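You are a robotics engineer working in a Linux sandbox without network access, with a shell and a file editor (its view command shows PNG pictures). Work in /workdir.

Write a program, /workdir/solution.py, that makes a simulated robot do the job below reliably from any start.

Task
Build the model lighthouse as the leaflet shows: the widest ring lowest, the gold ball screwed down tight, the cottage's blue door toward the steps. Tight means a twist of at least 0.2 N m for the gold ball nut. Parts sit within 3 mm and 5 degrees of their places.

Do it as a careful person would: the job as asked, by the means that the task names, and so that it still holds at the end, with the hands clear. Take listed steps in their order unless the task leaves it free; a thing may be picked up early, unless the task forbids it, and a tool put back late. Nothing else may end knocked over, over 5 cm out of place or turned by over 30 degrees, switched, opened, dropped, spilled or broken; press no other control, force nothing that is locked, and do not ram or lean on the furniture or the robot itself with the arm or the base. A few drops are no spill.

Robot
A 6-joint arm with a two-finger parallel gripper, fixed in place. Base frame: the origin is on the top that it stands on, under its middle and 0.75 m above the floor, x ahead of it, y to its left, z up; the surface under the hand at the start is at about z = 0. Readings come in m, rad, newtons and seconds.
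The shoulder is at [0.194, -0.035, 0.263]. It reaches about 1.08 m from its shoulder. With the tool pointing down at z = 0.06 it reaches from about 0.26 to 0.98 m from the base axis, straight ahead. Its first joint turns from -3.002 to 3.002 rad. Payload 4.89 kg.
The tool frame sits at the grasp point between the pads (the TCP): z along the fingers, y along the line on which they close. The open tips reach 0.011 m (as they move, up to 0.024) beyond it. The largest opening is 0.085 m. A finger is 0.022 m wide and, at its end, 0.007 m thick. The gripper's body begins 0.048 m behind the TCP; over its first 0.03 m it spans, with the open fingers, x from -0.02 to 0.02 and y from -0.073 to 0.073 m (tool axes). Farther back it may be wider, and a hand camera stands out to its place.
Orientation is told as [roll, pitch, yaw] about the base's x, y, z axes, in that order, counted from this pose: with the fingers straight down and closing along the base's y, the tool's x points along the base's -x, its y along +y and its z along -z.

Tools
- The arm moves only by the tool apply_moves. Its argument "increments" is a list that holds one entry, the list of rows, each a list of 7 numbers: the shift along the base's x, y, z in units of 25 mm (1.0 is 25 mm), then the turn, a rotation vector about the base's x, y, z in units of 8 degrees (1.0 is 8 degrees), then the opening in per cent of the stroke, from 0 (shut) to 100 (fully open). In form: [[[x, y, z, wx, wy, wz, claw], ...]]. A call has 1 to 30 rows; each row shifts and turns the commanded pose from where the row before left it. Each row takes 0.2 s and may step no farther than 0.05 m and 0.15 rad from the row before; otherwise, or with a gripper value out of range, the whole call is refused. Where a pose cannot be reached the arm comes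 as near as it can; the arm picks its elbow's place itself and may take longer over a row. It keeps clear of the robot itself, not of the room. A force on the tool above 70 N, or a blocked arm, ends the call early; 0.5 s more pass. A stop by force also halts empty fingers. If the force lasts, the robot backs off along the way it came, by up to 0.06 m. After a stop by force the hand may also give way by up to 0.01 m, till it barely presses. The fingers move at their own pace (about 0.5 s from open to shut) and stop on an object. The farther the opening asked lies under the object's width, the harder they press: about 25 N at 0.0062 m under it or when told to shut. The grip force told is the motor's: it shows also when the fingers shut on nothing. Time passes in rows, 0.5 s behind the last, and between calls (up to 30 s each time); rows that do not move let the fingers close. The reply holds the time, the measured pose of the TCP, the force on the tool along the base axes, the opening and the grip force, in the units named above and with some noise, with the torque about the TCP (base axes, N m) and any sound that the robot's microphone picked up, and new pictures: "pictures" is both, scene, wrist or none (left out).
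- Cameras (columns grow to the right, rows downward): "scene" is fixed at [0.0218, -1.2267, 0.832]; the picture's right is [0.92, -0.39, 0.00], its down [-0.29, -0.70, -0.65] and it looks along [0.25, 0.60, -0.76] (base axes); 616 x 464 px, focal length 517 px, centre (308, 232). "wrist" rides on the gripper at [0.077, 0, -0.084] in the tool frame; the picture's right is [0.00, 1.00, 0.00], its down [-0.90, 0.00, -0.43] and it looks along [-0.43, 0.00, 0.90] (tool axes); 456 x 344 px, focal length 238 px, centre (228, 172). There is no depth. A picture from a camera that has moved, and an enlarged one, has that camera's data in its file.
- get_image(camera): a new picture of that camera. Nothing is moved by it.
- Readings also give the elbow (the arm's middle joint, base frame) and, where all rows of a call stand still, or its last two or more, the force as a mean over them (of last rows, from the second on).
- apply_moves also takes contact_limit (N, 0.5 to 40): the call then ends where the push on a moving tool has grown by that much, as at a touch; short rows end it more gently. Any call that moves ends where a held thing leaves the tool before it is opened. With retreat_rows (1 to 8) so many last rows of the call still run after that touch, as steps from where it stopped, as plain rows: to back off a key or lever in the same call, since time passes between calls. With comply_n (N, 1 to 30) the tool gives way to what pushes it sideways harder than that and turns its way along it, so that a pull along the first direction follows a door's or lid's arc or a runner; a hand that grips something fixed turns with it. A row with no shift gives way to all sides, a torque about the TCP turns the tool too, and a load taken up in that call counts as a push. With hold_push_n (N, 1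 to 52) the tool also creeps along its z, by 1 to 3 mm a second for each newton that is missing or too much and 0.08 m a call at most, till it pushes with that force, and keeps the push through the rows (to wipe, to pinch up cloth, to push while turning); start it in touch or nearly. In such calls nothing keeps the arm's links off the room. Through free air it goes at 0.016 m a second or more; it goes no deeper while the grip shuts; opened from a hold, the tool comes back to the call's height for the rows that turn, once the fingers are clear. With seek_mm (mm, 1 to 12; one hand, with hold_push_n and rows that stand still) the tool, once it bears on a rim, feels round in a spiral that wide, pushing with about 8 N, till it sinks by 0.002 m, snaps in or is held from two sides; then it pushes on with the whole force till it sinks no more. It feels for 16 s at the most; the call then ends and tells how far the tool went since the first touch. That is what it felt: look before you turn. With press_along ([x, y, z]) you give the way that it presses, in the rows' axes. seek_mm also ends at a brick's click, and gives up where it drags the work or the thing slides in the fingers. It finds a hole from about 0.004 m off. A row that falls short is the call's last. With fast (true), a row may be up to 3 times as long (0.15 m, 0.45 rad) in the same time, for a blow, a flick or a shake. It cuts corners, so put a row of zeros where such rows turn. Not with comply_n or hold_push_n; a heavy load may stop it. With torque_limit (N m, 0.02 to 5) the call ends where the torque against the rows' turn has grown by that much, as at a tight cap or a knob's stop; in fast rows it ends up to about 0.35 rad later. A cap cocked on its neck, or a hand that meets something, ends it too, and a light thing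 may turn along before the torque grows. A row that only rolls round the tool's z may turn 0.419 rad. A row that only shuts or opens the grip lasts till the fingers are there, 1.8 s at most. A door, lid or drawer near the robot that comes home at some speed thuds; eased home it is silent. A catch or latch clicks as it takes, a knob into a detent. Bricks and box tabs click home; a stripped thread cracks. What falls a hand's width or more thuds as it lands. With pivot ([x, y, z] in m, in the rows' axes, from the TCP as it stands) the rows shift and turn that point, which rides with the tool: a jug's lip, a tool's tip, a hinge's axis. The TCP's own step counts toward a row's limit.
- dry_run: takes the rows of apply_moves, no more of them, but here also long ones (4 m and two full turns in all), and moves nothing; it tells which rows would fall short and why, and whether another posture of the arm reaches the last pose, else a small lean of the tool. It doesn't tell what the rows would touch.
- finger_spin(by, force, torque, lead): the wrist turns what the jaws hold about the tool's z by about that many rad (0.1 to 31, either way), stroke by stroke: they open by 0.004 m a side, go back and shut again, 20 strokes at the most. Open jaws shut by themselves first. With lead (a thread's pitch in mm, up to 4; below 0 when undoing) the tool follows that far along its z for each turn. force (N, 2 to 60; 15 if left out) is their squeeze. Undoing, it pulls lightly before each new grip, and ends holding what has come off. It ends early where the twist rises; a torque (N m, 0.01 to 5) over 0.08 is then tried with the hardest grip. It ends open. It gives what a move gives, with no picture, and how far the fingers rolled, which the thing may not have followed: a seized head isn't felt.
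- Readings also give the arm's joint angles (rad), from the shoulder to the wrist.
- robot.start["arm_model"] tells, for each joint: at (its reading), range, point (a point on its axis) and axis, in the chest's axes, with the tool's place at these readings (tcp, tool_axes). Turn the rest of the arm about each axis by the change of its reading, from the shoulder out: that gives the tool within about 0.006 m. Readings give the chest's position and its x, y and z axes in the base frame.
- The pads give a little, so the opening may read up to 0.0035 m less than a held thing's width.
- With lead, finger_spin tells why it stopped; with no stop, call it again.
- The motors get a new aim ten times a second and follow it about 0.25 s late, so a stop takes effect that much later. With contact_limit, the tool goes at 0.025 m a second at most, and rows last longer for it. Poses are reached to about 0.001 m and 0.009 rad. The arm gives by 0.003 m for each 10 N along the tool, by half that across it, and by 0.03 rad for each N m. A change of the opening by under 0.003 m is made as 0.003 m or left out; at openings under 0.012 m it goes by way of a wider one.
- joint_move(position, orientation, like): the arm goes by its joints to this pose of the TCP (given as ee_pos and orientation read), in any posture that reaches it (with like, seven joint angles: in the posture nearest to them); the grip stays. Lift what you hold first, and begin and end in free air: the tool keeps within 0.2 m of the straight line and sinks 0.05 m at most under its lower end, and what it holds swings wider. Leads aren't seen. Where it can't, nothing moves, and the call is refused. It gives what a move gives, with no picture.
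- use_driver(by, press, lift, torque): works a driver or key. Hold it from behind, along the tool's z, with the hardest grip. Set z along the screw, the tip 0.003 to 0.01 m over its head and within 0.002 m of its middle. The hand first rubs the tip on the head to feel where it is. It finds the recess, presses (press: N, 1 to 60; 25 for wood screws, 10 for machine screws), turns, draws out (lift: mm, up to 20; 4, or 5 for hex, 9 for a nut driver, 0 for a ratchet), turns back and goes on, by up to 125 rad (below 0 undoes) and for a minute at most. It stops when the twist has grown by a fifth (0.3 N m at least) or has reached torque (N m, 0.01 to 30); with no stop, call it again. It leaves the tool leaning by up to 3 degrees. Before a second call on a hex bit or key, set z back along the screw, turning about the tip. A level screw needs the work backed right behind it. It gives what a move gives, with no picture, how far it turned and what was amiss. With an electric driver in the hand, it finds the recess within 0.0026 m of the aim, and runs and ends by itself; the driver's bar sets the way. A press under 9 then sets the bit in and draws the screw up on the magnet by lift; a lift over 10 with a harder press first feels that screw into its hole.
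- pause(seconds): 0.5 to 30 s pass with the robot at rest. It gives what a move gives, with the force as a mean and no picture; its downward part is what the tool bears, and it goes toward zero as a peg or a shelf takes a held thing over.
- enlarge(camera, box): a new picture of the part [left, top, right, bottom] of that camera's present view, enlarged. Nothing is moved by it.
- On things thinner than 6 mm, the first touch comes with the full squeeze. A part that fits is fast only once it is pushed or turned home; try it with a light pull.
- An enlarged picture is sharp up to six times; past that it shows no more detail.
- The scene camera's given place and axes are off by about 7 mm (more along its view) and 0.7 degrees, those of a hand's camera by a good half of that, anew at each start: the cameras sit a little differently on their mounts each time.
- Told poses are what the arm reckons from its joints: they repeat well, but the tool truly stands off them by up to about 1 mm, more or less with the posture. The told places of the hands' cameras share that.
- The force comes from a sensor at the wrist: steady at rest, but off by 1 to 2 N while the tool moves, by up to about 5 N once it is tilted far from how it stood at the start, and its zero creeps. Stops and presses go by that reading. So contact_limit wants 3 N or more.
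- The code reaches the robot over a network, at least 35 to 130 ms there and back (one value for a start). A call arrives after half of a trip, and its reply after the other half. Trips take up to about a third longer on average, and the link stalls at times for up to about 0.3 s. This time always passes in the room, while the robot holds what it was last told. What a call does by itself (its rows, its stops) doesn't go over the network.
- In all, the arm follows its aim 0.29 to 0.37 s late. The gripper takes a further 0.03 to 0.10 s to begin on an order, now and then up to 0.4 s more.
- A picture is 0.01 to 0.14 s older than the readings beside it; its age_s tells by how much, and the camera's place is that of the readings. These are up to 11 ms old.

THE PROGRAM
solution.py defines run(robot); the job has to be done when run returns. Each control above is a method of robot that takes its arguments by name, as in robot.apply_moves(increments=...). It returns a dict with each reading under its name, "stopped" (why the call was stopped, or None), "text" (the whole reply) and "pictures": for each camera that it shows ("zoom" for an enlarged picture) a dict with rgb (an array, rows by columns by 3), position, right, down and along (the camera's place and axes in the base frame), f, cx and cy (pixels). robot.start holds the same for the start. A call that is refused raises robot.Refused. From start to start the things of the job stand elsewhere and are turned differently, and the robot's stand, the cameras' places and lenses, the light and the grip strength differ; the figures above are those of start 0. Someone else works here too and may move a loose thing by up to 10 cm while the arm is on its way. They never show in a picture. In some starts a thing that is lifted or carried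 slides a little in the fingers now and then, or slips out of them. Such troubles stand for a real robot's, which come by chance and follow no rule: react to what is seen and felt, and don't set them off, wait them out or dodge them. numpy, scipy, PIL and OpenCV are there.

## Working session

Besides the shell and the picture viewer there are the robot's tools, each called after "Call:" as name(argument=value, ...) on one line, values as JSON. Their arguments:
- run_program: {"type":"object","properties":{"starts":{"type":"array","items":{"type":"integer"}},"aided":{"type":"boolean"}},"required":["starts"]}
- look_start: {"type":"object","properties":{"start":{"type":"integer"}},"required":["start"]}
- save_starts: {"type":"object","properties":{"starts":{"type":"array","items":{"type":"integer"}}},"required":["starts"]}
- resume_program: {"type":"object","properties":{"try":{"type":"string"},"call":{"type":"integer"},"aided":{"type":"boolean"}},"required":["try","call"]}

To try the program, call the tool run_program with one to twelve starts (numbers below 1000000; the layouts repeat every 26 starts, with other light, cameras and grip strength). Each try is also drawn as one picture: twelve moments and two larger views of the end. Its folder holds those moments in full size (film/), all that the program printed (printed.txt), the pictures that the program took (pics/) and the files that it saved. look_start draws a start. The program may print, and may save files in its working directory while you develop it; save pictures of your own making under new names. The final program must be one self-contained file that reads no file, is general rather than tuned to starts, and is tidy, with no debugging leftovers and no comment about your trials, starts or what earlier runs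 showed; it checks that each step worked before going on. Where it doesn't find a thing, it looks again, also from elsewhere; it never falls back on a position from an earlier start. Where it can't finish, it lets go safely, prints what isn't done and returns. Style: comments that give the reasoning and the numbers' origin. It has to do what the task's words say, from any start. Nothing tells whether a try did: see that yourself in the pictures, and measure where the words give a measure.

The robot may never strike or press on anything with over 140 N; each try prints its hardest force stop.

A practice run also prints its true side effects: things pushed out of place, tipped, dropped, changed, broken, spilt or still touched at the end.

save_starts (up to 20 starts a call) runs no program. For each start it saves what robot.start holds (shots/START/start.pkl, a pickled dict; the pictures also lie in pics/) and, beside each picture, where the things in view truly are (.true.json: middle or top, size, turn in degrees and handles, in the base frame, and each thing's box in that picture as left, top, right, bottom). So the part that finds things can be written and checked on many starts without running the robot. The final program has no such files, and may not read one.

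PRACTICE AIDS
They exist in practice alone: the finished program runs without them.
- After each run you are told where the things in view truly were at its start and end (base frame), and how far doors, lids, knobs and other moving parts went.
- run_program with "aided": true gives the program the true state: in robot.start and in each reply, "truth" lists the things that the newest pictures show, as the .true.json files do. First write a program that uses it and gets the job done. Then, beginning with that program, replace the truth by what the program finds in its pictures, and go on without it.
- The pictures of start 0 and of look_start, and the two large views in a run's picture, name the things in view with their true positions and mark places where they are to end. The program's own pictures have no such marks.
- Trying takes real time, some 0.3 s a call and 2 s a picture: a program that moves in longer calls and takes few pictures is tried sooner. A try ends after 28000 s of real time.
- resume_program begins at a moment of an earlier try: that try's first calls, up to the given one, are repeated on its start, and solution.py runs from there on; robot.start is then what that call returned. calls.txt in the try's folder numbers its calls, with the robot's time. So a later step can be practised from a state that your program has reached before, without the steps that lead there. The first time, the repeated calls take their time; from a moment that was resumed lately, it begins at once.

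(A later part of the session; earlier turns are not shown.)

```bash
cd /workdir && sed -n '217,300p' runs/029_start201/notes.txt | grep -v "hold\|before\|first\|shut" | cut -c1-150 | head -60; echo; sed -n '282,310p' runs/029_start203/notes.txt | grep -v "hold\|before\|first\|shut" | cut -c1-150; grep -h seated runs/02[129]*/notes.txt | cut -c1-70 | sort -k2 -n | awk '{printf "%s %s %s%s%s %s | ", $2,$3,$4,$5,$6,$7}'
```

```text
  spin [-1.4, 1.0, -0.7] ['fingers rolled: 7.592', 'strokes: 8'] 1263.3
  spin [-1.7, 1.7, -1.2] ['strokes: 4', 'stopped: the twist at the wrist rose to the torque asked for'] 1292.9
  seated 0.75 1.0 [-0.8, 1.8, 1.3] 2.32 2.53
  seated 0.17 0.93 [12.7, 9.0, 17.4] 77.06 78.16
    door 0 []
    door 0 [-0.38, -0.13]
    door 0 []
    door 0 [-0.37, -0.09]
  seated 0.15 0.95 [6.6, -6.9, 6.4] 80.84 170.63
== cottage call 501 t 1319.1
    door 1 [-0.1]
    door -1 []
    door -1 [-0.38]
    door 1 []
  seated 0.2 0.74 [25.9, 13.8, 20.2] 27.99 175.02
  spot [158.6, -551.9] []
  scan [153.4, -510.2] 701 0
  scan [136.8, -661.3] 636 0
  spot [145.3, -388.8] [('cottage', 0.95, True)]
  spot [223.6, -264.2] [('cottage roof', 0.85, True)]
  spot [193.1, -378.6] []
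  spot [-57.5, -235.2] []
  scan [170.0, -359.0] 512 2
inspect cottage 0.84 [146.3, -379.1, 25.0] tilt 94.73 [-0.4, -0.5, -0.0]
    door 0 [0.63, 0.65, 0.64]
    door 0 []
    door 0 [0.04, 0.08, 0.01]
    door 0 []
   vs truth [1.3, -0.1, 1.0] tilt 95
restage [337.8, -415.7, 0.0] cottage 0.9 0.0 lean 35 tip [0.0, 1.7, 15.6] flaw 0.31 cost 0.26 open 12
  set down [-0.3, -0.0, 1.3] [-0.4, 0.7, 1.6]
  spot [430.3, -567.7] [('cottage', 0.53, False)]
  spot [380.8, -421.9] []
inspect cottage 0.93 [338.1, -417.3, 16.0] tilt 180.0 [-0.1, -0.4, 0.3]
    door -1 [-0.02]
    door 1 [-0.32]
    door 1 [0.84]
    door -1 [-0.27]
   vs truth [0.1, 0.7, 1.0] tilt 0
plan cottage 0.9 0.0 lean 0 tip [0.0, 0.0, 4.0] flaw 0.00 cost 0.27 open 12
  sight 0.68 1.0 [1.2, -1.7, 0.7] 1.09 [0.4, 0.2, 0.5]
  down True left 0.9 [-0.3, -0.3] [-0.8, 0.0, 1.5] 38.0
    door 1 [0.87]
    door -1 []
    door -1 [-0.04]
    door 1 []
  seated 0.86 0.97 [0.9, 0.3, 0.4] 0.1 0.13
== cottage roof call 574 t 1506.6
inspect cottage roof 0.87 [205.4, -264.9, 25.5] tilt 0.0 [-0.0, -0.7, -0.1]
   vs truth [0.4, 0.1, 0.5] tilt 0
plan cottage roof 0.9 0.0 lean 15 tip [0.2, 0.0, 5.4] flaw 0.13 cost 0.34 open 12
  sight 0.89 0.91 [-0.5, -0.0, 0.6] 0.0 [0.1, 0.0, 0.2]
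  down True left 1.0 [0.4, -0.0] [-0.2, -0.1, 1.9] 44.0
  seated 0.86 0.97 [0.4, 0.3, 0.5] 0.12 0.17
  seated 0.88 0.97 [0.2, -0.2, 0.5] 0.15 0.19

    door -1 [-0.05]
    door 1 [-0.21]
  seated 0.81 0.94 [2.3, -0.3, 0.5] 0.17 0.58
== cottage roof call 611 t 1393.8
  seated 0.24 0.88 [-0.9, 6.4, -2.6] 4.02 4.14
  spot [225.9, -829.3] [('cottage roof', 0.9, True)]
  spot [253.3, -616.7] []
  scan [205.5, -621.4] 698 1
inspect cottage roof 0.89 [201.5, -836.4, 25.7] tilt 0.0 [-0.2, -0.4, 0.7]
   vs truth [1.5, 0.6, 0.7] tilt 0
plan cottage roof 0.9 0.0 lean 0 tip [0.0, 0.0, 4.0] flaw 0.00 cost 0.13 open 12
  sight 0.81 1.0 [-0.2, -0.6, 0.4] 0.35 [0.6, -1.8, 0.2]
  down True left 1.5 [-0.4, -0.3] [-0.5, 0.4, 1.6] 44.0
  seated 0.8 0.96 [1.6, 0.4, 0.4] 0.29 0.35
  seated 0.77 0.97 [-0.2, 0.1, 0.3] 0.24 0.31
0.15 0.95 [6.6,-6.9,6.4] 80.84 | 0.16 1.0 [1.3,-22.1,21.6] 78.62 | 0.17 0.8 [12.9,-2.3,-2.9] 1.05 | 0.17 0.93 [12.7,9.0,17.4] 77.06 | 0.17 0.99 [0.5,2.9,5.6] 9.22 | 0.18 0.88 [-24.9,-10.8,12.9] 30.21 | 0.18 0.93 [-1.4,2.9,-1.0] 17.95 | 0.19 1.0 [2.1,3.0,2.2] 20.42 | 0.19 1.0 [3.0,2.4,2.3] 19.9 | 0.2 0.74 [25.9,13.8,20.2] 27.99 | 0.2 0.87 [-1.6,-5.1,4.4] 90.0 | 0.2 0.92 [1.0,0.6,-0.2] 17.56 | 0.22 0.97 [7.5,-9.2,2.9] 1.8 | 0.24 0.88 [-0.9,6.4,-2.6] 4.02 | 0.26 0.89 [-0.1,5.8,-2.2] 3.94 | 0.27 0.97 [-3.1,-1.3,0.2] 1.73 | 0.34 0.97 [-3.4,-2.0,2.8] 3.37 | 0.37 0.97 [-1.9,0.1,2.8] 4.2 | 0.38 0.97 [-1.4,0.5,2.2] 4.61 | 0.41 0.97 [-1.9,-0.8,1.8] 6.17 | 0.45 0.97 [0.4,1.0,0.8] 0.79 | 0.45 0.97 [0.9,0.8,0.2] 0.66 | 0.46 0.97 [-0.5,0.9,0.9] 0.62 | 0.48 0.97 [-0.2,0.5,1.0] 0.75 | 0.48 0.97 [-0.3,0.2,0.2] 1.33 | 0.48 0.97 [1.5,-1.1,1.6] 0.47 | 0.48 0.97 [1.6,-0.8,1.4] 0.33 | 0.49 0.97 [0.7,0.8,0.9] 0.57 | 0.49 0.97 [0.8,1.3,1.1] 0.22 | 0.5 0.97 [1.3,0.6,1.2] 0.24 | 0.5 0.97 [1.7,0.0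,1.3] 0.36 | 0.51 0.96 [0.1,0.7,0.5] 0.2 | 0.51 0.97 [-0.6,3.5,1.4] 0.44 | 0.51 0.97 [0.4,1.5,1.3] 0.53 | 0.51 0.97 [0.6,-0.7,1.1] 0.43 | 0.51 0.97 [1.3,-2.0,2.7] 6.37 | 0.51 0.97 [1.5,0.6,1.6] 0.29 | 0.51 0.97 [1.7,0.1,1.7] 0.49 | 0.52 0.96 [-0.2,0.8,0.4] 0.16 | 0.52 0.96 [0.2,0.3,-0.2] 0.06 | 0.52 0.97 [0.6,1.2,1.1] 0.33 | 0.52 0.97 [1.0,0.2,1.8] 0.11 | 0.52 0.97 [1.1,1.1,1.0] 0.34 | 0.53 0.96 [-0.0,-0.2,0.2] 0.15 | 0.53 0.96 [-0.4,1.0,0.5] 0.11 | 0.53 0.97 [0.4,0.9,1.7] 0.18 | 0.53 0.97 [1.2,0.4,1.7] 0.43 | 0.53 0.97 [1.3,1.4,0.8] 0.69 | 0.53 0.97 [3.7,2.1,1.4] 0.63 | 0.54 0.95 [-0.1,0.3,0.6] 0.3 | 0.54 0.95 [-1.3,1.3,0.1] 0.06 | 0.54 0.97 [0.5,0.6,1.7] 0.21 | 0.54 0.97 [0.7,0.9,2.2] 0.07 | 0.55 0.95 [0.0,0.1,0.4] 0.3 | 0.55 0.96 [-0.0,0.5,0.7] 0.31 | 0.55 0.96 [-0.4,0.7,1.0] 0.07 | 0.55 0.96 [-0.5,0.1,0.7] 0.15 | 0.55 0.96 [0.1,-0.1,0.4] 0.13 | 0.55 0.97 [0.2,1.9,1.1] 0.47 | 0.55 0.97 [0.4,0.8,1.7] 0.2 | 0.55 0.97 [1.0,1.3,1.4] 0.27 | 0.56 0.96 [-0.0,0.4,0.6] 0.25 | 0.56 0.96 [-0.1,0.0,0.6] 0.16 | 0.56 0.96 [-0.4,1.3,1.1] 0.11 | 0.56 0.96 [-0.6,0.3,0.3] 0.1 | 0.56 0.96 [-0.6,1.1,0.4] 0.07 | 0.56 0.96 [0.4,0.7,0.5] 0.18 | 0.56 0.97 [-0.1,1.0,1.7] 0.2 | 0.56 0.97 [0.7,0.2,1.2] 0.41 | 0.57 0.95 [-0.2,1.2,0.6] 0.05 | 0.57 0.96 [-0.1,1.0,0.3] 0.12 | 0.57 0.96 [-0.3,-0.1,0.4] 0.14 | 0.57 0.97 [0.2,0.6,2.0] 0.17 | 0.57 0.97 [0.6,1.8,1.6] 0.21 | 0.57 0.97 [0.9,2.2,1.9] 0.09 | 0.58 0.95 [-0.2,0.5,0.5] 0.3 | 0.58 0.95 [-0.5,0.8,1.0] 0.18 | 0.58 0.96 [-0.0,0.9,1.1] 0.15 | 0.58 0.96 [-0.1,0.2,0.4] 0.16 | 0.58 0.96 [-0.2,0.6,0.3] 0.07 | 0.58 0.96 [-0.5,0.5,0.5] 0.41 | 0.59 0.95 [-0.8,0.6,0.7] 0.33 | 0.59 0.95 [1.2,1.2,0.6] 0.34 | 0.59 0.96 [-0.3,-0.4,1.0] 0.09 | 0.59 0.96 [-0.4,1.3,0.8] 0.16 | 0.59 0.96 [-1.0,-0.6,0.8] 0.08 | 0.59 0.96 [0.2,1.3,0.5] 0.09 | 0.59 0.97 [0.0,2.1,1.6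] 0.17 | 0.6 0.96 [-0.3,0.5,0.6] 0.41 | 0.61 0.95 [0.9,0.2,0.7] 0.29 | 0.62 0.97 [-0.1,-0.6,2.9] 6.58 | 0.63 1.0 [-0.4,-1.2,0.7] 0.12 | 0.64 0.96 [0.9,1.0,0.5] 1.07 | 0.64 1.0 [0.6,2.3,1.2] 5.09 | 0.65 0.96 [-0.3,-0.2,0.3] 1.71 | 0.65 0.96 [0.1,0.4,0.2] 1.43 | 0.65 1.0 [1.6,1.7,1.3] 4.08 | 0.66 0.95 [-0.4,-0.0,-0.2] 0.2 | 0.66 0.96 [0.3,-0.2,-0.5] 1.22 | 0.66 1.0 [1.2,-1.3,0.6] 1.49 | 0.67 0.95 [0.6,1.7,0.2] 0.96 | 0.67 1.0 [0.3,3.3,1.7] 3.72 | 0.67 1.0 [0.4,2.9,0.7] 2.98 | 0.68 0.93 [0.9,0.9,0.6] 0.13 | 0.68 0.93 [1.0,0.6,1.2] 0.45 | 0.68 0.95 [-0.7,0.5,0.7] 1.21 | 0.68 0.95 [0.3,0.6,-0.2] 1.12 | 0.68 0.96 [0.3,0.6,0.3] 1.35 | 0.68 0.96 [0.5,0.8,0.3] 1.12 | 0.69 0.93 [0.8,0.4,1.0] 0.43 | 0.69 0.96 [-0.6,0.4,0.1] 0.55 | 0.69 0.99 [-2.6,-0.6,0.2] 0.13 | 0.69 1.0 [-4.0,-2.3,0.7] 0.07 | 0.69 1.0 [0.8,3.9,2.3] 0.37 | 0.7 0.92 [0.9,0.9,1.0] 0.34 | 0.7 0.93 [0.2,-0.6,0.9] 0.3 | 0.7 0.93 [1.1,-0.5,1.0] 0.38 | 0.7 0.95 [0.1,0.6,1.0] 1.21 | 0.7 0.96 [-0.3,0.4,0.4] 0.57 | 0.7 0.96 [-1.0,0.3,0.7] 1.3 | 0.7 1.0 [-0.4,4.7,1.8] 1.34 | 0.7 1.0 [0.4,1.3,1.7] 2.16 | 0.7 1.0 [0.4,3.0,1.5] 1.56 | 0.71 0.93 [-0.0,0.3,0.7] 0.23 | 0.71 0.93 [0.3,-0.1,0.9] 0.31 | 0.71 0.94 [-0.9,0.4,0.0] 0.1 | 0.71 0.95 [0.1,0.5,0.6] 0.84 | 0.71 0.95 [0.4,-0.3,0.4] 0.71 | 0.71 0.96 [-0.3,0.4,0.6] 0.15 | 0.71 0.96 [-0.5,0.6,0.1] 0.99 | 0.71 0.96 [0.3,0.6,-0.0] 1.06 | 0.71 0.96 [0.3,1.1,0.5] 0.8 | 0.71 0.96 [0.5,1.2,0.7] 0.8 | 0.71 0.97 [1.0,-0.8,0.3] 0.79 | 0.71 1.0 [-0.5,-0.1,0.8] 0.49 | 0.71 1.0 [0.8,2.4,1.3] 1.71 | 0.72 0.92 [0.3,0.8,1.0] 0.41 | 0.72 0.94 [-0.4,0.5,0.0] 0.92 | 0.72 0.95 [-0.2,0.1,-0.1] 0.81 | 0.72 0.95 [-0.3,0.4,-0.4] 0.89 | 0.72 0.95 [0.4,1.2,0.0] 1.19 | 0.72 0.96 [-0.1,0.6,-0.1] 0.7 | 0.72 0.96 [-0.2,0.2,0.4] 0.59 | 0.72 0.96 [-0.5,-0.0,0.3] 0.92 | 0.72 0.96 [-0.6,1.6,1.2] 0.86 | 0.72 0.96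 [-0.9,0.2,1.1] 0.99 | 0.72 0.96 [0.2,0.3,-0.8] 2.6 | 0.72 0.97 [-0.9,-2.9,0.3] 0.16 | 0.72 0.97 [4.2,-0.9,0.2] 0.82 | 0.72 1.0 [-0.2,2.2,1.3] 1.33 | 0.72 1.0 [1.3,3.0,1.3] 2.26 | 0.73 0.89 [0.9,0.2,-1.1] 2.38 | 0.73 0.91 [0.8,-0.4,-0.8] 1.91 | 0.73 0.94 [0.8,-1.1,1.0] 0.56 | 0.73 0.94 [0.8,0.2,0.1] 0.04 | 0.73 0.95 [-0.3,0.2,-0.6] 0.99 | 0.73 0.95 [-0.7,-0.8,1.8] 0.42 | 0.73 0.96 [-0.1,0.3,0.7] 0.93 | 0.73 0.96 [-0.5,1.1,0.8] 0.76 | 0.73 0.96 [0.1,0.3,0.6] 0.78 | 0.73 0.96 [0.6,0.5,0.3] 0.36 | 0.73 1.0 [0.1,2.9,1.7] 1.31 | 0.73 1.0 [0.7,-0.3,1.9] 0.2 | 0.74 0.93 [-0.0,0.9,1.3] 0.31 | 0.74 0.93 [0.3,1.2,1.1] 0.28 | 0.74 0.93 [0.4,2.0,1.0] 0.24 | 0.74 0.93 [0.6,1.8,1.3] 0.32 | 0.74 0.94 [-0.2,0.2,-0.9] 0.85 | 0.74 0.94 [-0.2,1.0,-0.3] 0.83 | 0.74 0.94 [-0.5,1.5,0.1] 0.69 | 0.74 0.94 [-0.8,0.1,0.2] 0.67 | 0.74 0.94 [0.0,1.4,-0.3] 0.94 | 0.74 0.95 [-0.3,1.4,-0.3] 0.61 | 0.74 0.95 [-0.4,1.4,0.2] 0.87 | 0.74 0.95 [-0.6,0.6,0.0] 0.73 | 0.74 0.95 [0.3,1.1,0.5] 0.74 | 0.74 0.96 [-0.4,0.2,0.1] 0.63 | 0.74 0.96 [-0.5,1.2,0.6] 0.47 | 0.74 0.96 [0.0,0.7,1.1] 0.75 | 0.74 0.96 [0.5,0.6,0.3] 0.2 | 0.74 0.97 [-0.5,-0.6,0.6] 0.28 | 0.74 1.0 [-2.5,1.7,1.5] 2.51 | 0.74 1.0 [0.9,0.1,-0.6] 0.17 | 0.74 1.0 [2.2,-2.7,0.1] 0.38 | 0.75 0.93 [-0.7,0.0,0.8] 0.15 | 0.75 0.93 [-0.7,0.3,0.5] 0.1 | 0.75 0.93 [-0.7,1.4,1.4] 0.32 | 0.75 0.93 [0.4,-0.0,1.0] 0.41 | 0.75 0.93 [0.7,0.5,0.9] 0.43 | 0.75 0.93 [1.0,0.5,0.8] 0.25 | 0.75 0.94 [-0.7,1.6,0.2] 0.63 | 0.75 0.94 [0.2,1.2,0.2] 0.92 | 0.75 0.95 [-0.0,-0.4,-0.6] 0.83 | 0.75 0.95 [-0.2,0.2,0.4] 0.79 | 0.75 0.95 [-0.6,1.0,-0.1] 0.71 | 0.75 0.95 [-0.7,1.3,4.1] 3.62 | 0.75 0.95 [-0.8,-1.2,-0.2] 0.34 | 0.75 0.95 [-1.0,0.6,-0.5] 0.64 | 0.75 0.95 [0.1,1.5,0.6] 0.85 | 0.75 0.95 [0.1,1.9,-0.1] 0.88 | 0.75 0.95 [0.4,0.1,-0.4] 0.5 | 0.75 0.95 [0.5,0.5,0.5] 0.57 |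 0.75 0.96 [-0.5,0.4,0.3] 0.33 | 0.75 0.96 [-0.5,1.2,1.1] 0.97 | 0.75 0.96 [1.1,1.4,0.8] 0.84 | 0.75 0.97 [-0.7,-0.5,-0.2] 0.62 | 0.75 0.97 [2.8,2.0,-0.0] 0.28 | 0.75 1.0 [-0.3,3.8,0.9] 0.2 | 0.75 1.0 [-0.8,1.8,1.3] 2.32 | 0.75 1.0 [-1.0,5.2,1.1] 0.46 | 0.75 1.0 [0.8,3.7,1.9] 0.61 | 0.76 0.93 [-0.6,0.3,1.1] 0.2 | 0.76 0.93 [-0.7,1.3,1.3] 0.08 | 0.76 0.93 [0.1,0.6,0.7] 0.06 | 0.76 0.93 [0.1,1.1,1.5] 0.56 | 0.76 0.93 [0.6,1.6,1.0] 0.16 | 0.76 0.93 [0.7,1.0,0.9] 0.24 | 0.76 0.94 [-0.1,1.1,0.2] 0.97 | 0.76 0.94 [-0.7,2.6,-0.0] 0.94 | 0.76 0.94 [0.1,1.4,0.1] 0.82 | 0.76 0.94 [0.3,1.0,0.2] 0.97 | 0.76 0.95 [-0.0,2.0,1.0] 0.8 | 0.76 0.95 [-0.1,-1.0,-0.0] 0.59 | 0.76 0.95 [-0.1,-1.0,0.3] 0.46 | 0.76 0.95 [-0.1,1.2,1.2] 0.61 | 0.76 0.95 [-0.3,-0.0,-0.4] 0.46 | 0.76 0.95 [-0.4,1.5,-0.0] 0.83 | 0.76 0.95 [-0.7,1.7,3.8] 4.04 | 0.76 0.95 [-1.0,1.1,3.6] 4.31 | 0.76 0.95 [0.1,-0.2,-1.0] 0.83 | 0.76 0.95 [0.3,-0.6,-0.2] 0.46 | 0.76 0.95 [0.4,0.2,-0.9] 0.46 | 0.76 0.95 [0.4,0.8,-0.5] 0.83 | 0.76 0.96 [-0.5,-0.8,-0.2] 0.3 | 0.76 0.96 [-0.6,0.8,3.7] 4.08 | 0.76 0.96 [-0.6,0.9,3.8] 4.04 | 0.76 0.96 [0.2,-1.4,0.2] 0.13 | 0.76 0.96 [0.2,0.2,0.4] 0.25 | 0.76 0.97 [-0.2,-0.4,-0.1] 0.55 | 0.76 1.0 [-0.1,-2.8,0.1] 0.21 | 0.76 1.0 [-0.1,1.2,0.2] 0.83 | 0.76 1.0 [0.3,1.5,1.4] 0.66 | 0.76 1.0 [0.6,0.6,1.1] 0.94 | 0.76 1.0 [1.2,-0.4,0.2] 0.26 | 0.76 1.0 [1.8,0.8,0.7] 0.2 | 0.76 1.0 [2.6,-0.8,6.6] 0.05 | 0.76 1.0 [6.7,-0.7,0.7] 0.43 | 0.77 0.93 [-0.8,1.2,1.5] 0.15 | 0.77 0.93 [-0.8,1.6,1.5] 0.19 | 0.77 0.93 [0.2,-2.2,0.1] 0.8 | 0.77 0.93 [0.3,0.6,1.5] 0.24 | 0.77 0.93 [0.3,1.6,1.1] 0.2 | 0.77 0.93 [0.7,1.5,1.1] 0.36 | 0.77 0.94 [-0.4,0.3,0.4] 0.58 | 0.77 0.94 [0.0,0.3,1.1] 0.71 | 0.77 0.95 [-0.0,0.3,-0.2] 0.42 | 0.77 0.95 [-0.2,-0.2,1.3] 0.47 | 0.77 0.95 [-0.2,0.3,-0.6] 0.84 | 0.77 0.95 [-0.2,0.9,-0.0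] 1.06 | 0.77 0.95 [-0.3,0.2,0.9] 0.43 | 0.77 0.95 [-0.4,0.6,-0.0] 0.53 | 0.77 0.95 [-0.5,1.0,0.1] 0.43 | 0.77 0.95 [-1.0,1.0,3.9] 3.95 | 0.77 0.95 [0.0,0.6,-0.5] 0.64 | 0.77 0.95 [0.2,0.1,0.2] 0.96 | 0.77 0.95 [0.3,-0.5,0.7] 0.04 | 0.77 0.96 [-0.1,-0.4,1.0] 0.45 | 0.77 0.96 [-0.1,0.7,0.7] 0.3 | 0.77 0.96 [-0.2,-0.3,0.8] 0.02 | 0.77 0.96 [-0.5,0.9,0.6] 0.37 | 0.77 0.96 [-1.1,0.7,0.6] 0.37 | 0.77 0.96 [0.0,0.4,0.3] 0.37 | 0.77 0.96 [0.2,0.7,0.9] 0.53 | 0.77 0.96 [0.5,1.4,0.8] 0.48 | 0.77 0.96 [0.6,-0.1,0.7] 0.15 | 0.77 0.97 [-0.0,0.2,-0.1] 0.16 | 0.77 0.97 [-0.2,0.1,0.3] 0.24 | 0.77 0.97 [-0.6,-0.7,-0.2] 0.63 | 0.77 0.97 [-2.8,-0.8,-0.2] 0.3 | 0.77 0.97 [0.3,-0.1,0.4] 0.42 | 0.77 1.0 [-0.1,1.3,-0.0] 0.04 | 0.77 1.0 [-0.1,3.8,1.1] 0.93 | 0.77 1.0 [1.0,0.3,-0.3] 0.1 | 0.77 1.0 [1.1,0.5,0.2] 0.16 | 0.78 0.94 [-0.2,-0.0,0.7] 0.51 | 0.78 0.94 [-0.3,-0.1,-0.7] 0.86 | 0.78 0.94 [-0.3,0.6,0.5] 0.57 | 0.78 0.94 [0.4,0.8,1.2] 0.57 | 0.78 0.95 [-0.1,-1.5,-0.3] 0.52 | 0.78 0.95 [-0.2,-0.5,1.1] 0.58 | 0.78 0.95 [-0.2,0.2,0.6] 0.34 | 0.78 0.95 [-0.2,1.4,0.9] 0.67 | 0.78 0.95 [-0.3,2.2,1.2] 0.34 | 0.78 0.95 [-0.7,0.2,-0.7] 0.89 | 0.78 0.95 [0.3,0.1,-0.2] 0.82 | 0.78 0.95 [0.4,0.8,0.1] 0.59 | 0.78 0.95 [0.5,1.5,0.5] 0.55 | 0.78 0.95 [0.6,0.1,1.1] 0.49 | 0.78 0.95 [0.6,0.9,0.4] 0.36 | 0.78 0.95 [0.6,2.4,1.1] 0.7 | 0.78 0.95 [0.7,-1.3,1.1] 0.23 | 0.78 0.96 [0.0,0.4,0.2] 0.31 | 0.78 0.96 [0.0,0.4,0.3] 0.31 | 0.78 0.96 [0.4,-0.9,0.6] 0.7 | 0.78 0.97 [0.5,0.3,0.4] 0.26 | 0.78 0.97 [6.4,-1.1,0.7] 0.22 | 0.78 1.0 [-0.4,1.7,0.9] 0.96 | 0.78 1.0 [-2.3,1.5,1.7] 0.56 | 0.78 1.0 [0.6,5.8,1.7] 1.49 | 0.79 0.93 [-0.0,0.8,1.5] 0.31 | 0.79 0.93 [-0.2,0.9,0.9] 0.23 | 0.79 0.93 [0.4,1.3,1.1] 0.24 | 0.79 0.93 [0.8,1.4,1.1] 0.19 | 0.79 0.94 [-0.2,-0.0,0.6] 0.78 | 0.79 0.94 [0.2,1.2,1.5] 0.56 | 0.79 0.95 [-0.0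,-0.3,0.9] 0.46 | 0.79 0.95 [-0.1,0.4,-0.2] 0.76 | 0.79 0.95 [-0.1,1.1,0.1] 0.61 | 0.79 0.95 [-0.2,-0.1,0.1] 0.76 | 0.79 0.95 [-0.2,-0.2,-0.1] 0.49 | 0.79 0.95 [-0.4,1.4,1.0] 0.18 | 0.79 0.95 [-0.9,1.0,-0.1] 0.43 | 0.79 0.95 [-1.1,1.8,0.6] 0.46 | 0.79 0.95 [0.1,0.3,1.0] 0.81 | 0.79 0.95 [0.2,1.5,0.3] 0.88 | 0.79 0.95 [0.3,-0.1,-0.2] 0.49 | 0.79 0.95 [0.3,-0.5,-0.2] 0.56 | 0.79 0.95 [0.4,0.2,0.9] 0.83 | 0.79 0.95 [0.4,0.7,0.7] 0.28 | 0.79 0.95 [0.4,1.8,0.6] 0.64 | 0.79 0.95 [0.5,0.6,0.3] 0.63 | 0.79 0.95 [0.5,1.4,0.7] 0.58 | 0.79 0.95 [0.5,1.7,0.6] 0.63 | 0.79 0.95 [0.6,0.2,1.2] 0.71 | 0.79 0.95 [0.6,0.4,0.1] 0.46 | 0.79 0.95 [0.8,0.7,1.1] 0.31 | 0.79 0.95 [0.8,1.8,0.9] 0.58 | 0.79 0.96 [0.3,0.6,0.7] 0.52 | 0.79 0.96 [0.3,0.6,1.0] 0.59 | 0.79 0.96 [0.4,0.8,1.3] 0.65 | 0.79 0.96 [0.5,-0.1,0.4] 0.47 | 0.79 0.97 [1.2,0.6,0.5] 0.36 | 0.79 0.97 [1.5,0.7,0.5] 0.35 | 0.79 1.0 [-0.1,-0.1,0.5] 0.09 | 0.79 1.0 [-0.3,-3.2,-0.1] 0.43 | 0.79 1.0 [-0.3,3.2,1.7] 0.66 | 0.79 1.0 [0.0,1.5,0.2] 0.03 | 0.79 1.0 [0.3,1.7,0.1] 0.03 | 0.79 1.0 [0.8,0.9,0.2] 0.14 | 0.79 1.0 [0.8,3.7,0.2] 0.24 | 0.79 1.0 [1.1,-1.2,0.5] 0.3 | 0.79 1.0 [1.7,1.4,-0.0] 0.11 | 0.8 0.92 [-0.3,0.2,1.0] 0.5 | 0.8 0.93 [0.4,0.6,0.9] 0.17 | 0.8 0.95 [-0.3,0.3,0.4] 0.61 | 0.8 0.95 [-0.3,1.4,0.9] 0.68 | 0.8 0.95 [-0.5,0.8,0.9] 0.7 | 0.8 0.95 [-0.9,1.1,0.5] 0.58 | 0.8 0.95 [0.3,-0.5,1.1] 0.32 | 0.8 0.95 [0.4,1.6,0.3] 0.71 | 0.8 0.95 [0.5,0.4,1.0] 0.72 | 0.8 0.95 [0.6,0.2,1.3] 0.67 | 0.8 0.95 [0.6,1.6,0.8] 0.59 | 0.8 0.95 [0.7,-0.4,1.0] 0.6 | 0.8 0.95 [0.7,2.2,0.5] 0.89 | 0.8 0.95 [0.9,-0.5,0.7] 0.57 | 0.8 0.95 [1.0,2.5,0.8] 0.7 | 0.8 0.95 [1.2,-1.2,0.8] 0.7 | 0.8 0.96 [-0.3,0.1,0.3] 0.43 | 0.8 0.96 [-0.4,-0.2,0.4] 0.5 | 0.8 0.96 [-0.7,0.1,0.7] 0.35 | 0.8 0.96 [0.1,-0.3,0.9] 0.72 | 0.8 0.96 [0.3,-0.3,0.8] 0.33 | 0.8 0.96 [0.6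,-0.4,0.5] 0.5 | 0.8 0.96 [1.6,0.4,0.4] 0.29 | 0.8 0.97 [-0.4,0.1,0.1] 0.48 | 0.8 0.97 [-2.1,-0.8,-0.1] 0.36 | 0.8 0.97 [1.2,0.5,1.1] 0.23 | 0.8 1.0 [0.8,0.8,0.4] 0.18 | 0.81 0.94 [2.3,-0.3,0.5] 0.17 | 0.81 0.95 [-0.2,0.2,-0.4] 0.65 | 0.81 0.95 [-0.2,1.2,-0.2] 0.46 | 0.81 0.95 [-0.3,-0.8,0.6] 0.05 | 0.81 0.95 [-0.3,0.6,1.3] 0.69 | 0.81 0.95 [-0.5,0.4,0.9] 0.33 | 0.81 0.95 [-0.8,0.5,1.4] 0.71 | 0.81 0.95 [0.1,2.1,1.2] 0.95 | 0.81 0.95 [0.2,-0.2,-0.6] 0.58 | 0.81 0.95 [0.5,-0.1,1.1] 0.74 | 0.81 0.95 [0.5,1.4,0.9] 0.9 | 0.81 0.95 [0.6,-0.1,-0.5] 0.3 | 0.81 0.95 [0.6,1.9,0.6] 0.76 | 0.81 0.95 [0.8,0.5,0.7] 0.56 | 0.81 0.95 [1.2,1.5,0.4] 0.73 | 0.81 0.95 [1.6,1.0,0.7] 0.8 | 0.81 0.96 [-0.8,0.6,1.0] 0.5 | 0.81 0.96 [0.1,0.1,0.6] 0.48 | 0.81 0.96 [0.5,1.0,0.6] 0.3 | 0.81 0.97 [0.3,0.5,0.6] 0.29 | 0.81 0.97 [2.7,0.0,0.7] 0.27 | 0.81 0.97 [4.3,-2.5,0.4] 0.24 | 0.81 1.0 [-1.0,-0.1,0.5] 0.31 | 0.81 1.0 [0.8,0.5,0.1] 0.24 | 0.82 0.93 [0.5,1.7,0.5] 0.59 | 0.82 0.95 [-0.7,0.9,1.4] 0.7 | 0.82 0.95 [0.2,1.6,1.3] 0.89 | 0.82 0.95 [0.3,1.4,1.1] 0.57 | 0.82 0.95 [0.5,1.0,1.0] 0.81 | 0.82 0.96 [-0.5,-0.4,1.2] 0.59 | 0.82 0.96 [0.2,0.2,0.5] 0.13 | 0.82 0.97 [2.1,0.3,0.0] 0.24 | 0.82 0.97 [2.9,-1.0,0.9] 0.18 | 0.82 0.97 [3.2,-1.9,0.4] 0.33 | 0.82 1.0 [-0.4,0.2,0.4] 0.21 | 0.82 1.0 [0.2,0.4,0.1] 0.17 | 0.82 1.0 [0.7,0.5,0.1] 0.36 | 0.82 1.0 [1.0,0.7,0.1] 0.37 | 0.83 0.93 [0.6,0.3,0.4] 0.22 | 0.83 0.94 [1.5,-0.1,0.9] 0.48 | 0.83 0.95 [-0.1,-0.7,0.7] 0.79 | 0.83 0.95 [0.1,-0.5,1.1] 0.26 | 0.83 0.95 [0.3,0.8,1.0] 0.65 | 0.83 0.95 [1.1,-0.7,0.6] 0.73 | 0.83 0.95 [1.3,0.6,0.5] 0.4 | 0.83 0.95 [1.6,-0.2,1.1] 0.46 | 0.83 0.95 [1.6,0.2,1.0] 0.53 | 0.83 0.96 [0.4,-0.3,0.5] 0.42 | 0.83 0.96 [1.1,-0.6,0.9] 0.33 | 0.83 0.97 [-0.2,-0.8,0.7] 0.04 | 0.83 0.97 [1.0,0.6,0.4] 0.18 | 0.83 1.0 [0.8,0.9,0.8] 0.38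 | 0.83 1.0 [2.0,1.0,0.0] 0.24 | 0.84 0.95 [-0.5,1.2,1.2] 0.79 | 0.84 0.95 [0.5,-0.8,0.5] 0.69 | 0.84 0.95 [1.0,0.5,0.8] 0.57 | 0.84 0.95 [1.1,0.6,0.8] 0.59 | 0.84 0.97 [-0.6,0.0,0.8] 0.21 | 0.84 0.97 [-1.0,1.8,0.6] 0.21 | 0.84 0.97 [0.8,0.1,0.3] 0.26 | 0.84 0.97 [1.0,-0.1,0.4] 0.1 | 0.84 0.97 [2.4,0.4,0.8] 0.17 | 0.84 1.0 [1.7,0.8,0.2] 0.17 | 0.84 1.0 [2.3,0.6,0.3] 0.35 | 0.85 0.95 [-0.0,1.5,0.8] 0.81 | 0.85 0.95 [0.9,0.3,0.7] 0.71 | 0.85 0.96 [-0.1,0.8,0.4] 0.47 | 0.85 0.96 [-0.7,-0.4,0.8] 0.23 | 0.85 0.97 [-0.6,0.9,0.2] 0.13 | 0.85 0.97 [-1.2,1.1,0.8] 0.25 | 0.85 0.97 [-2.1,-1.2,0.4] 0.19 | 0.85 0.97 [0.1,0.1,0.5] 0.25 | 0.85 0.97 [4.0,3.7,0.9] 0.2 | 0.85 1.0 [0.2,1.1,0.3] 0.37 | 0.86 0.94 [0.4,0.1,0.3] 0.44 | 0.86 0.96 [-1.4,1.5,0.5] 0.28 | 0.86 0.97 [-0.6,-0.3,0.4] 0.42 | 0.86 0.97 [0.2,0.0,0.3] 0.13 | 0.86 0.97 [0.4,0.3,0.5] 0.12 | 0.86 0.97 [0.5,0.6,0.8] 0.24 | 0.86 0.97 [0.9,0.3,0.4] 0.1 | 0.86 0.98 [-1.7,1.3,0.4] 0.52 | 0.86 1.0 [-0.5,0.4,0.5] 0.17 | 0.87 0.97 [-0.0,1.7,0.5] 0.25 | 0.87 0.97 [-0.2,0.1,0.6] 0.28 | 0.87 0.97 [-0.4,1.3,0.6] 0.23 | 0.87 1.0 [-0.4,0.0,0.4] 0.26 | 0.87 1.0 [0.1,-3.3,-0.1] 0.44 | 0.87 1.0 [1.9,0.6,0.5] 0.06 | 0.88 0.96 [-1.3,0.5,0.5] 0.3 | 0.88 0.96 [1.0,0.9,0.6] 0.13 | 0.88 0.97 [0.1,0.5,0.3] 0.14 | 0.88 0.97 [0.2,-0.2,0.5] 0.15 | 0.88 1.0 [0.9,-0.3,0.3] 0.3 | 0.89 1.0 [-0.5,-0.2,0.8] 0.07 | 0.89 1.0 [0.1,0.6,0.8] 0.07 | 0.9 0.97 [0.6,0.4,1.0] 0.23 | 0.9 0.97 [1.4,0.1,0.9] 0.15 | 0.9 1.0 [-0.9,0.6,0.8] 0.18 | 0.9 1.0 [-1.0,0.7,0.9] 0.16 | 0.91 0.97 [1.0,0.5,1.0] 0.11 | 0.91 1.0 [-1.4,0.0,1.0] 0.17 | 
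```

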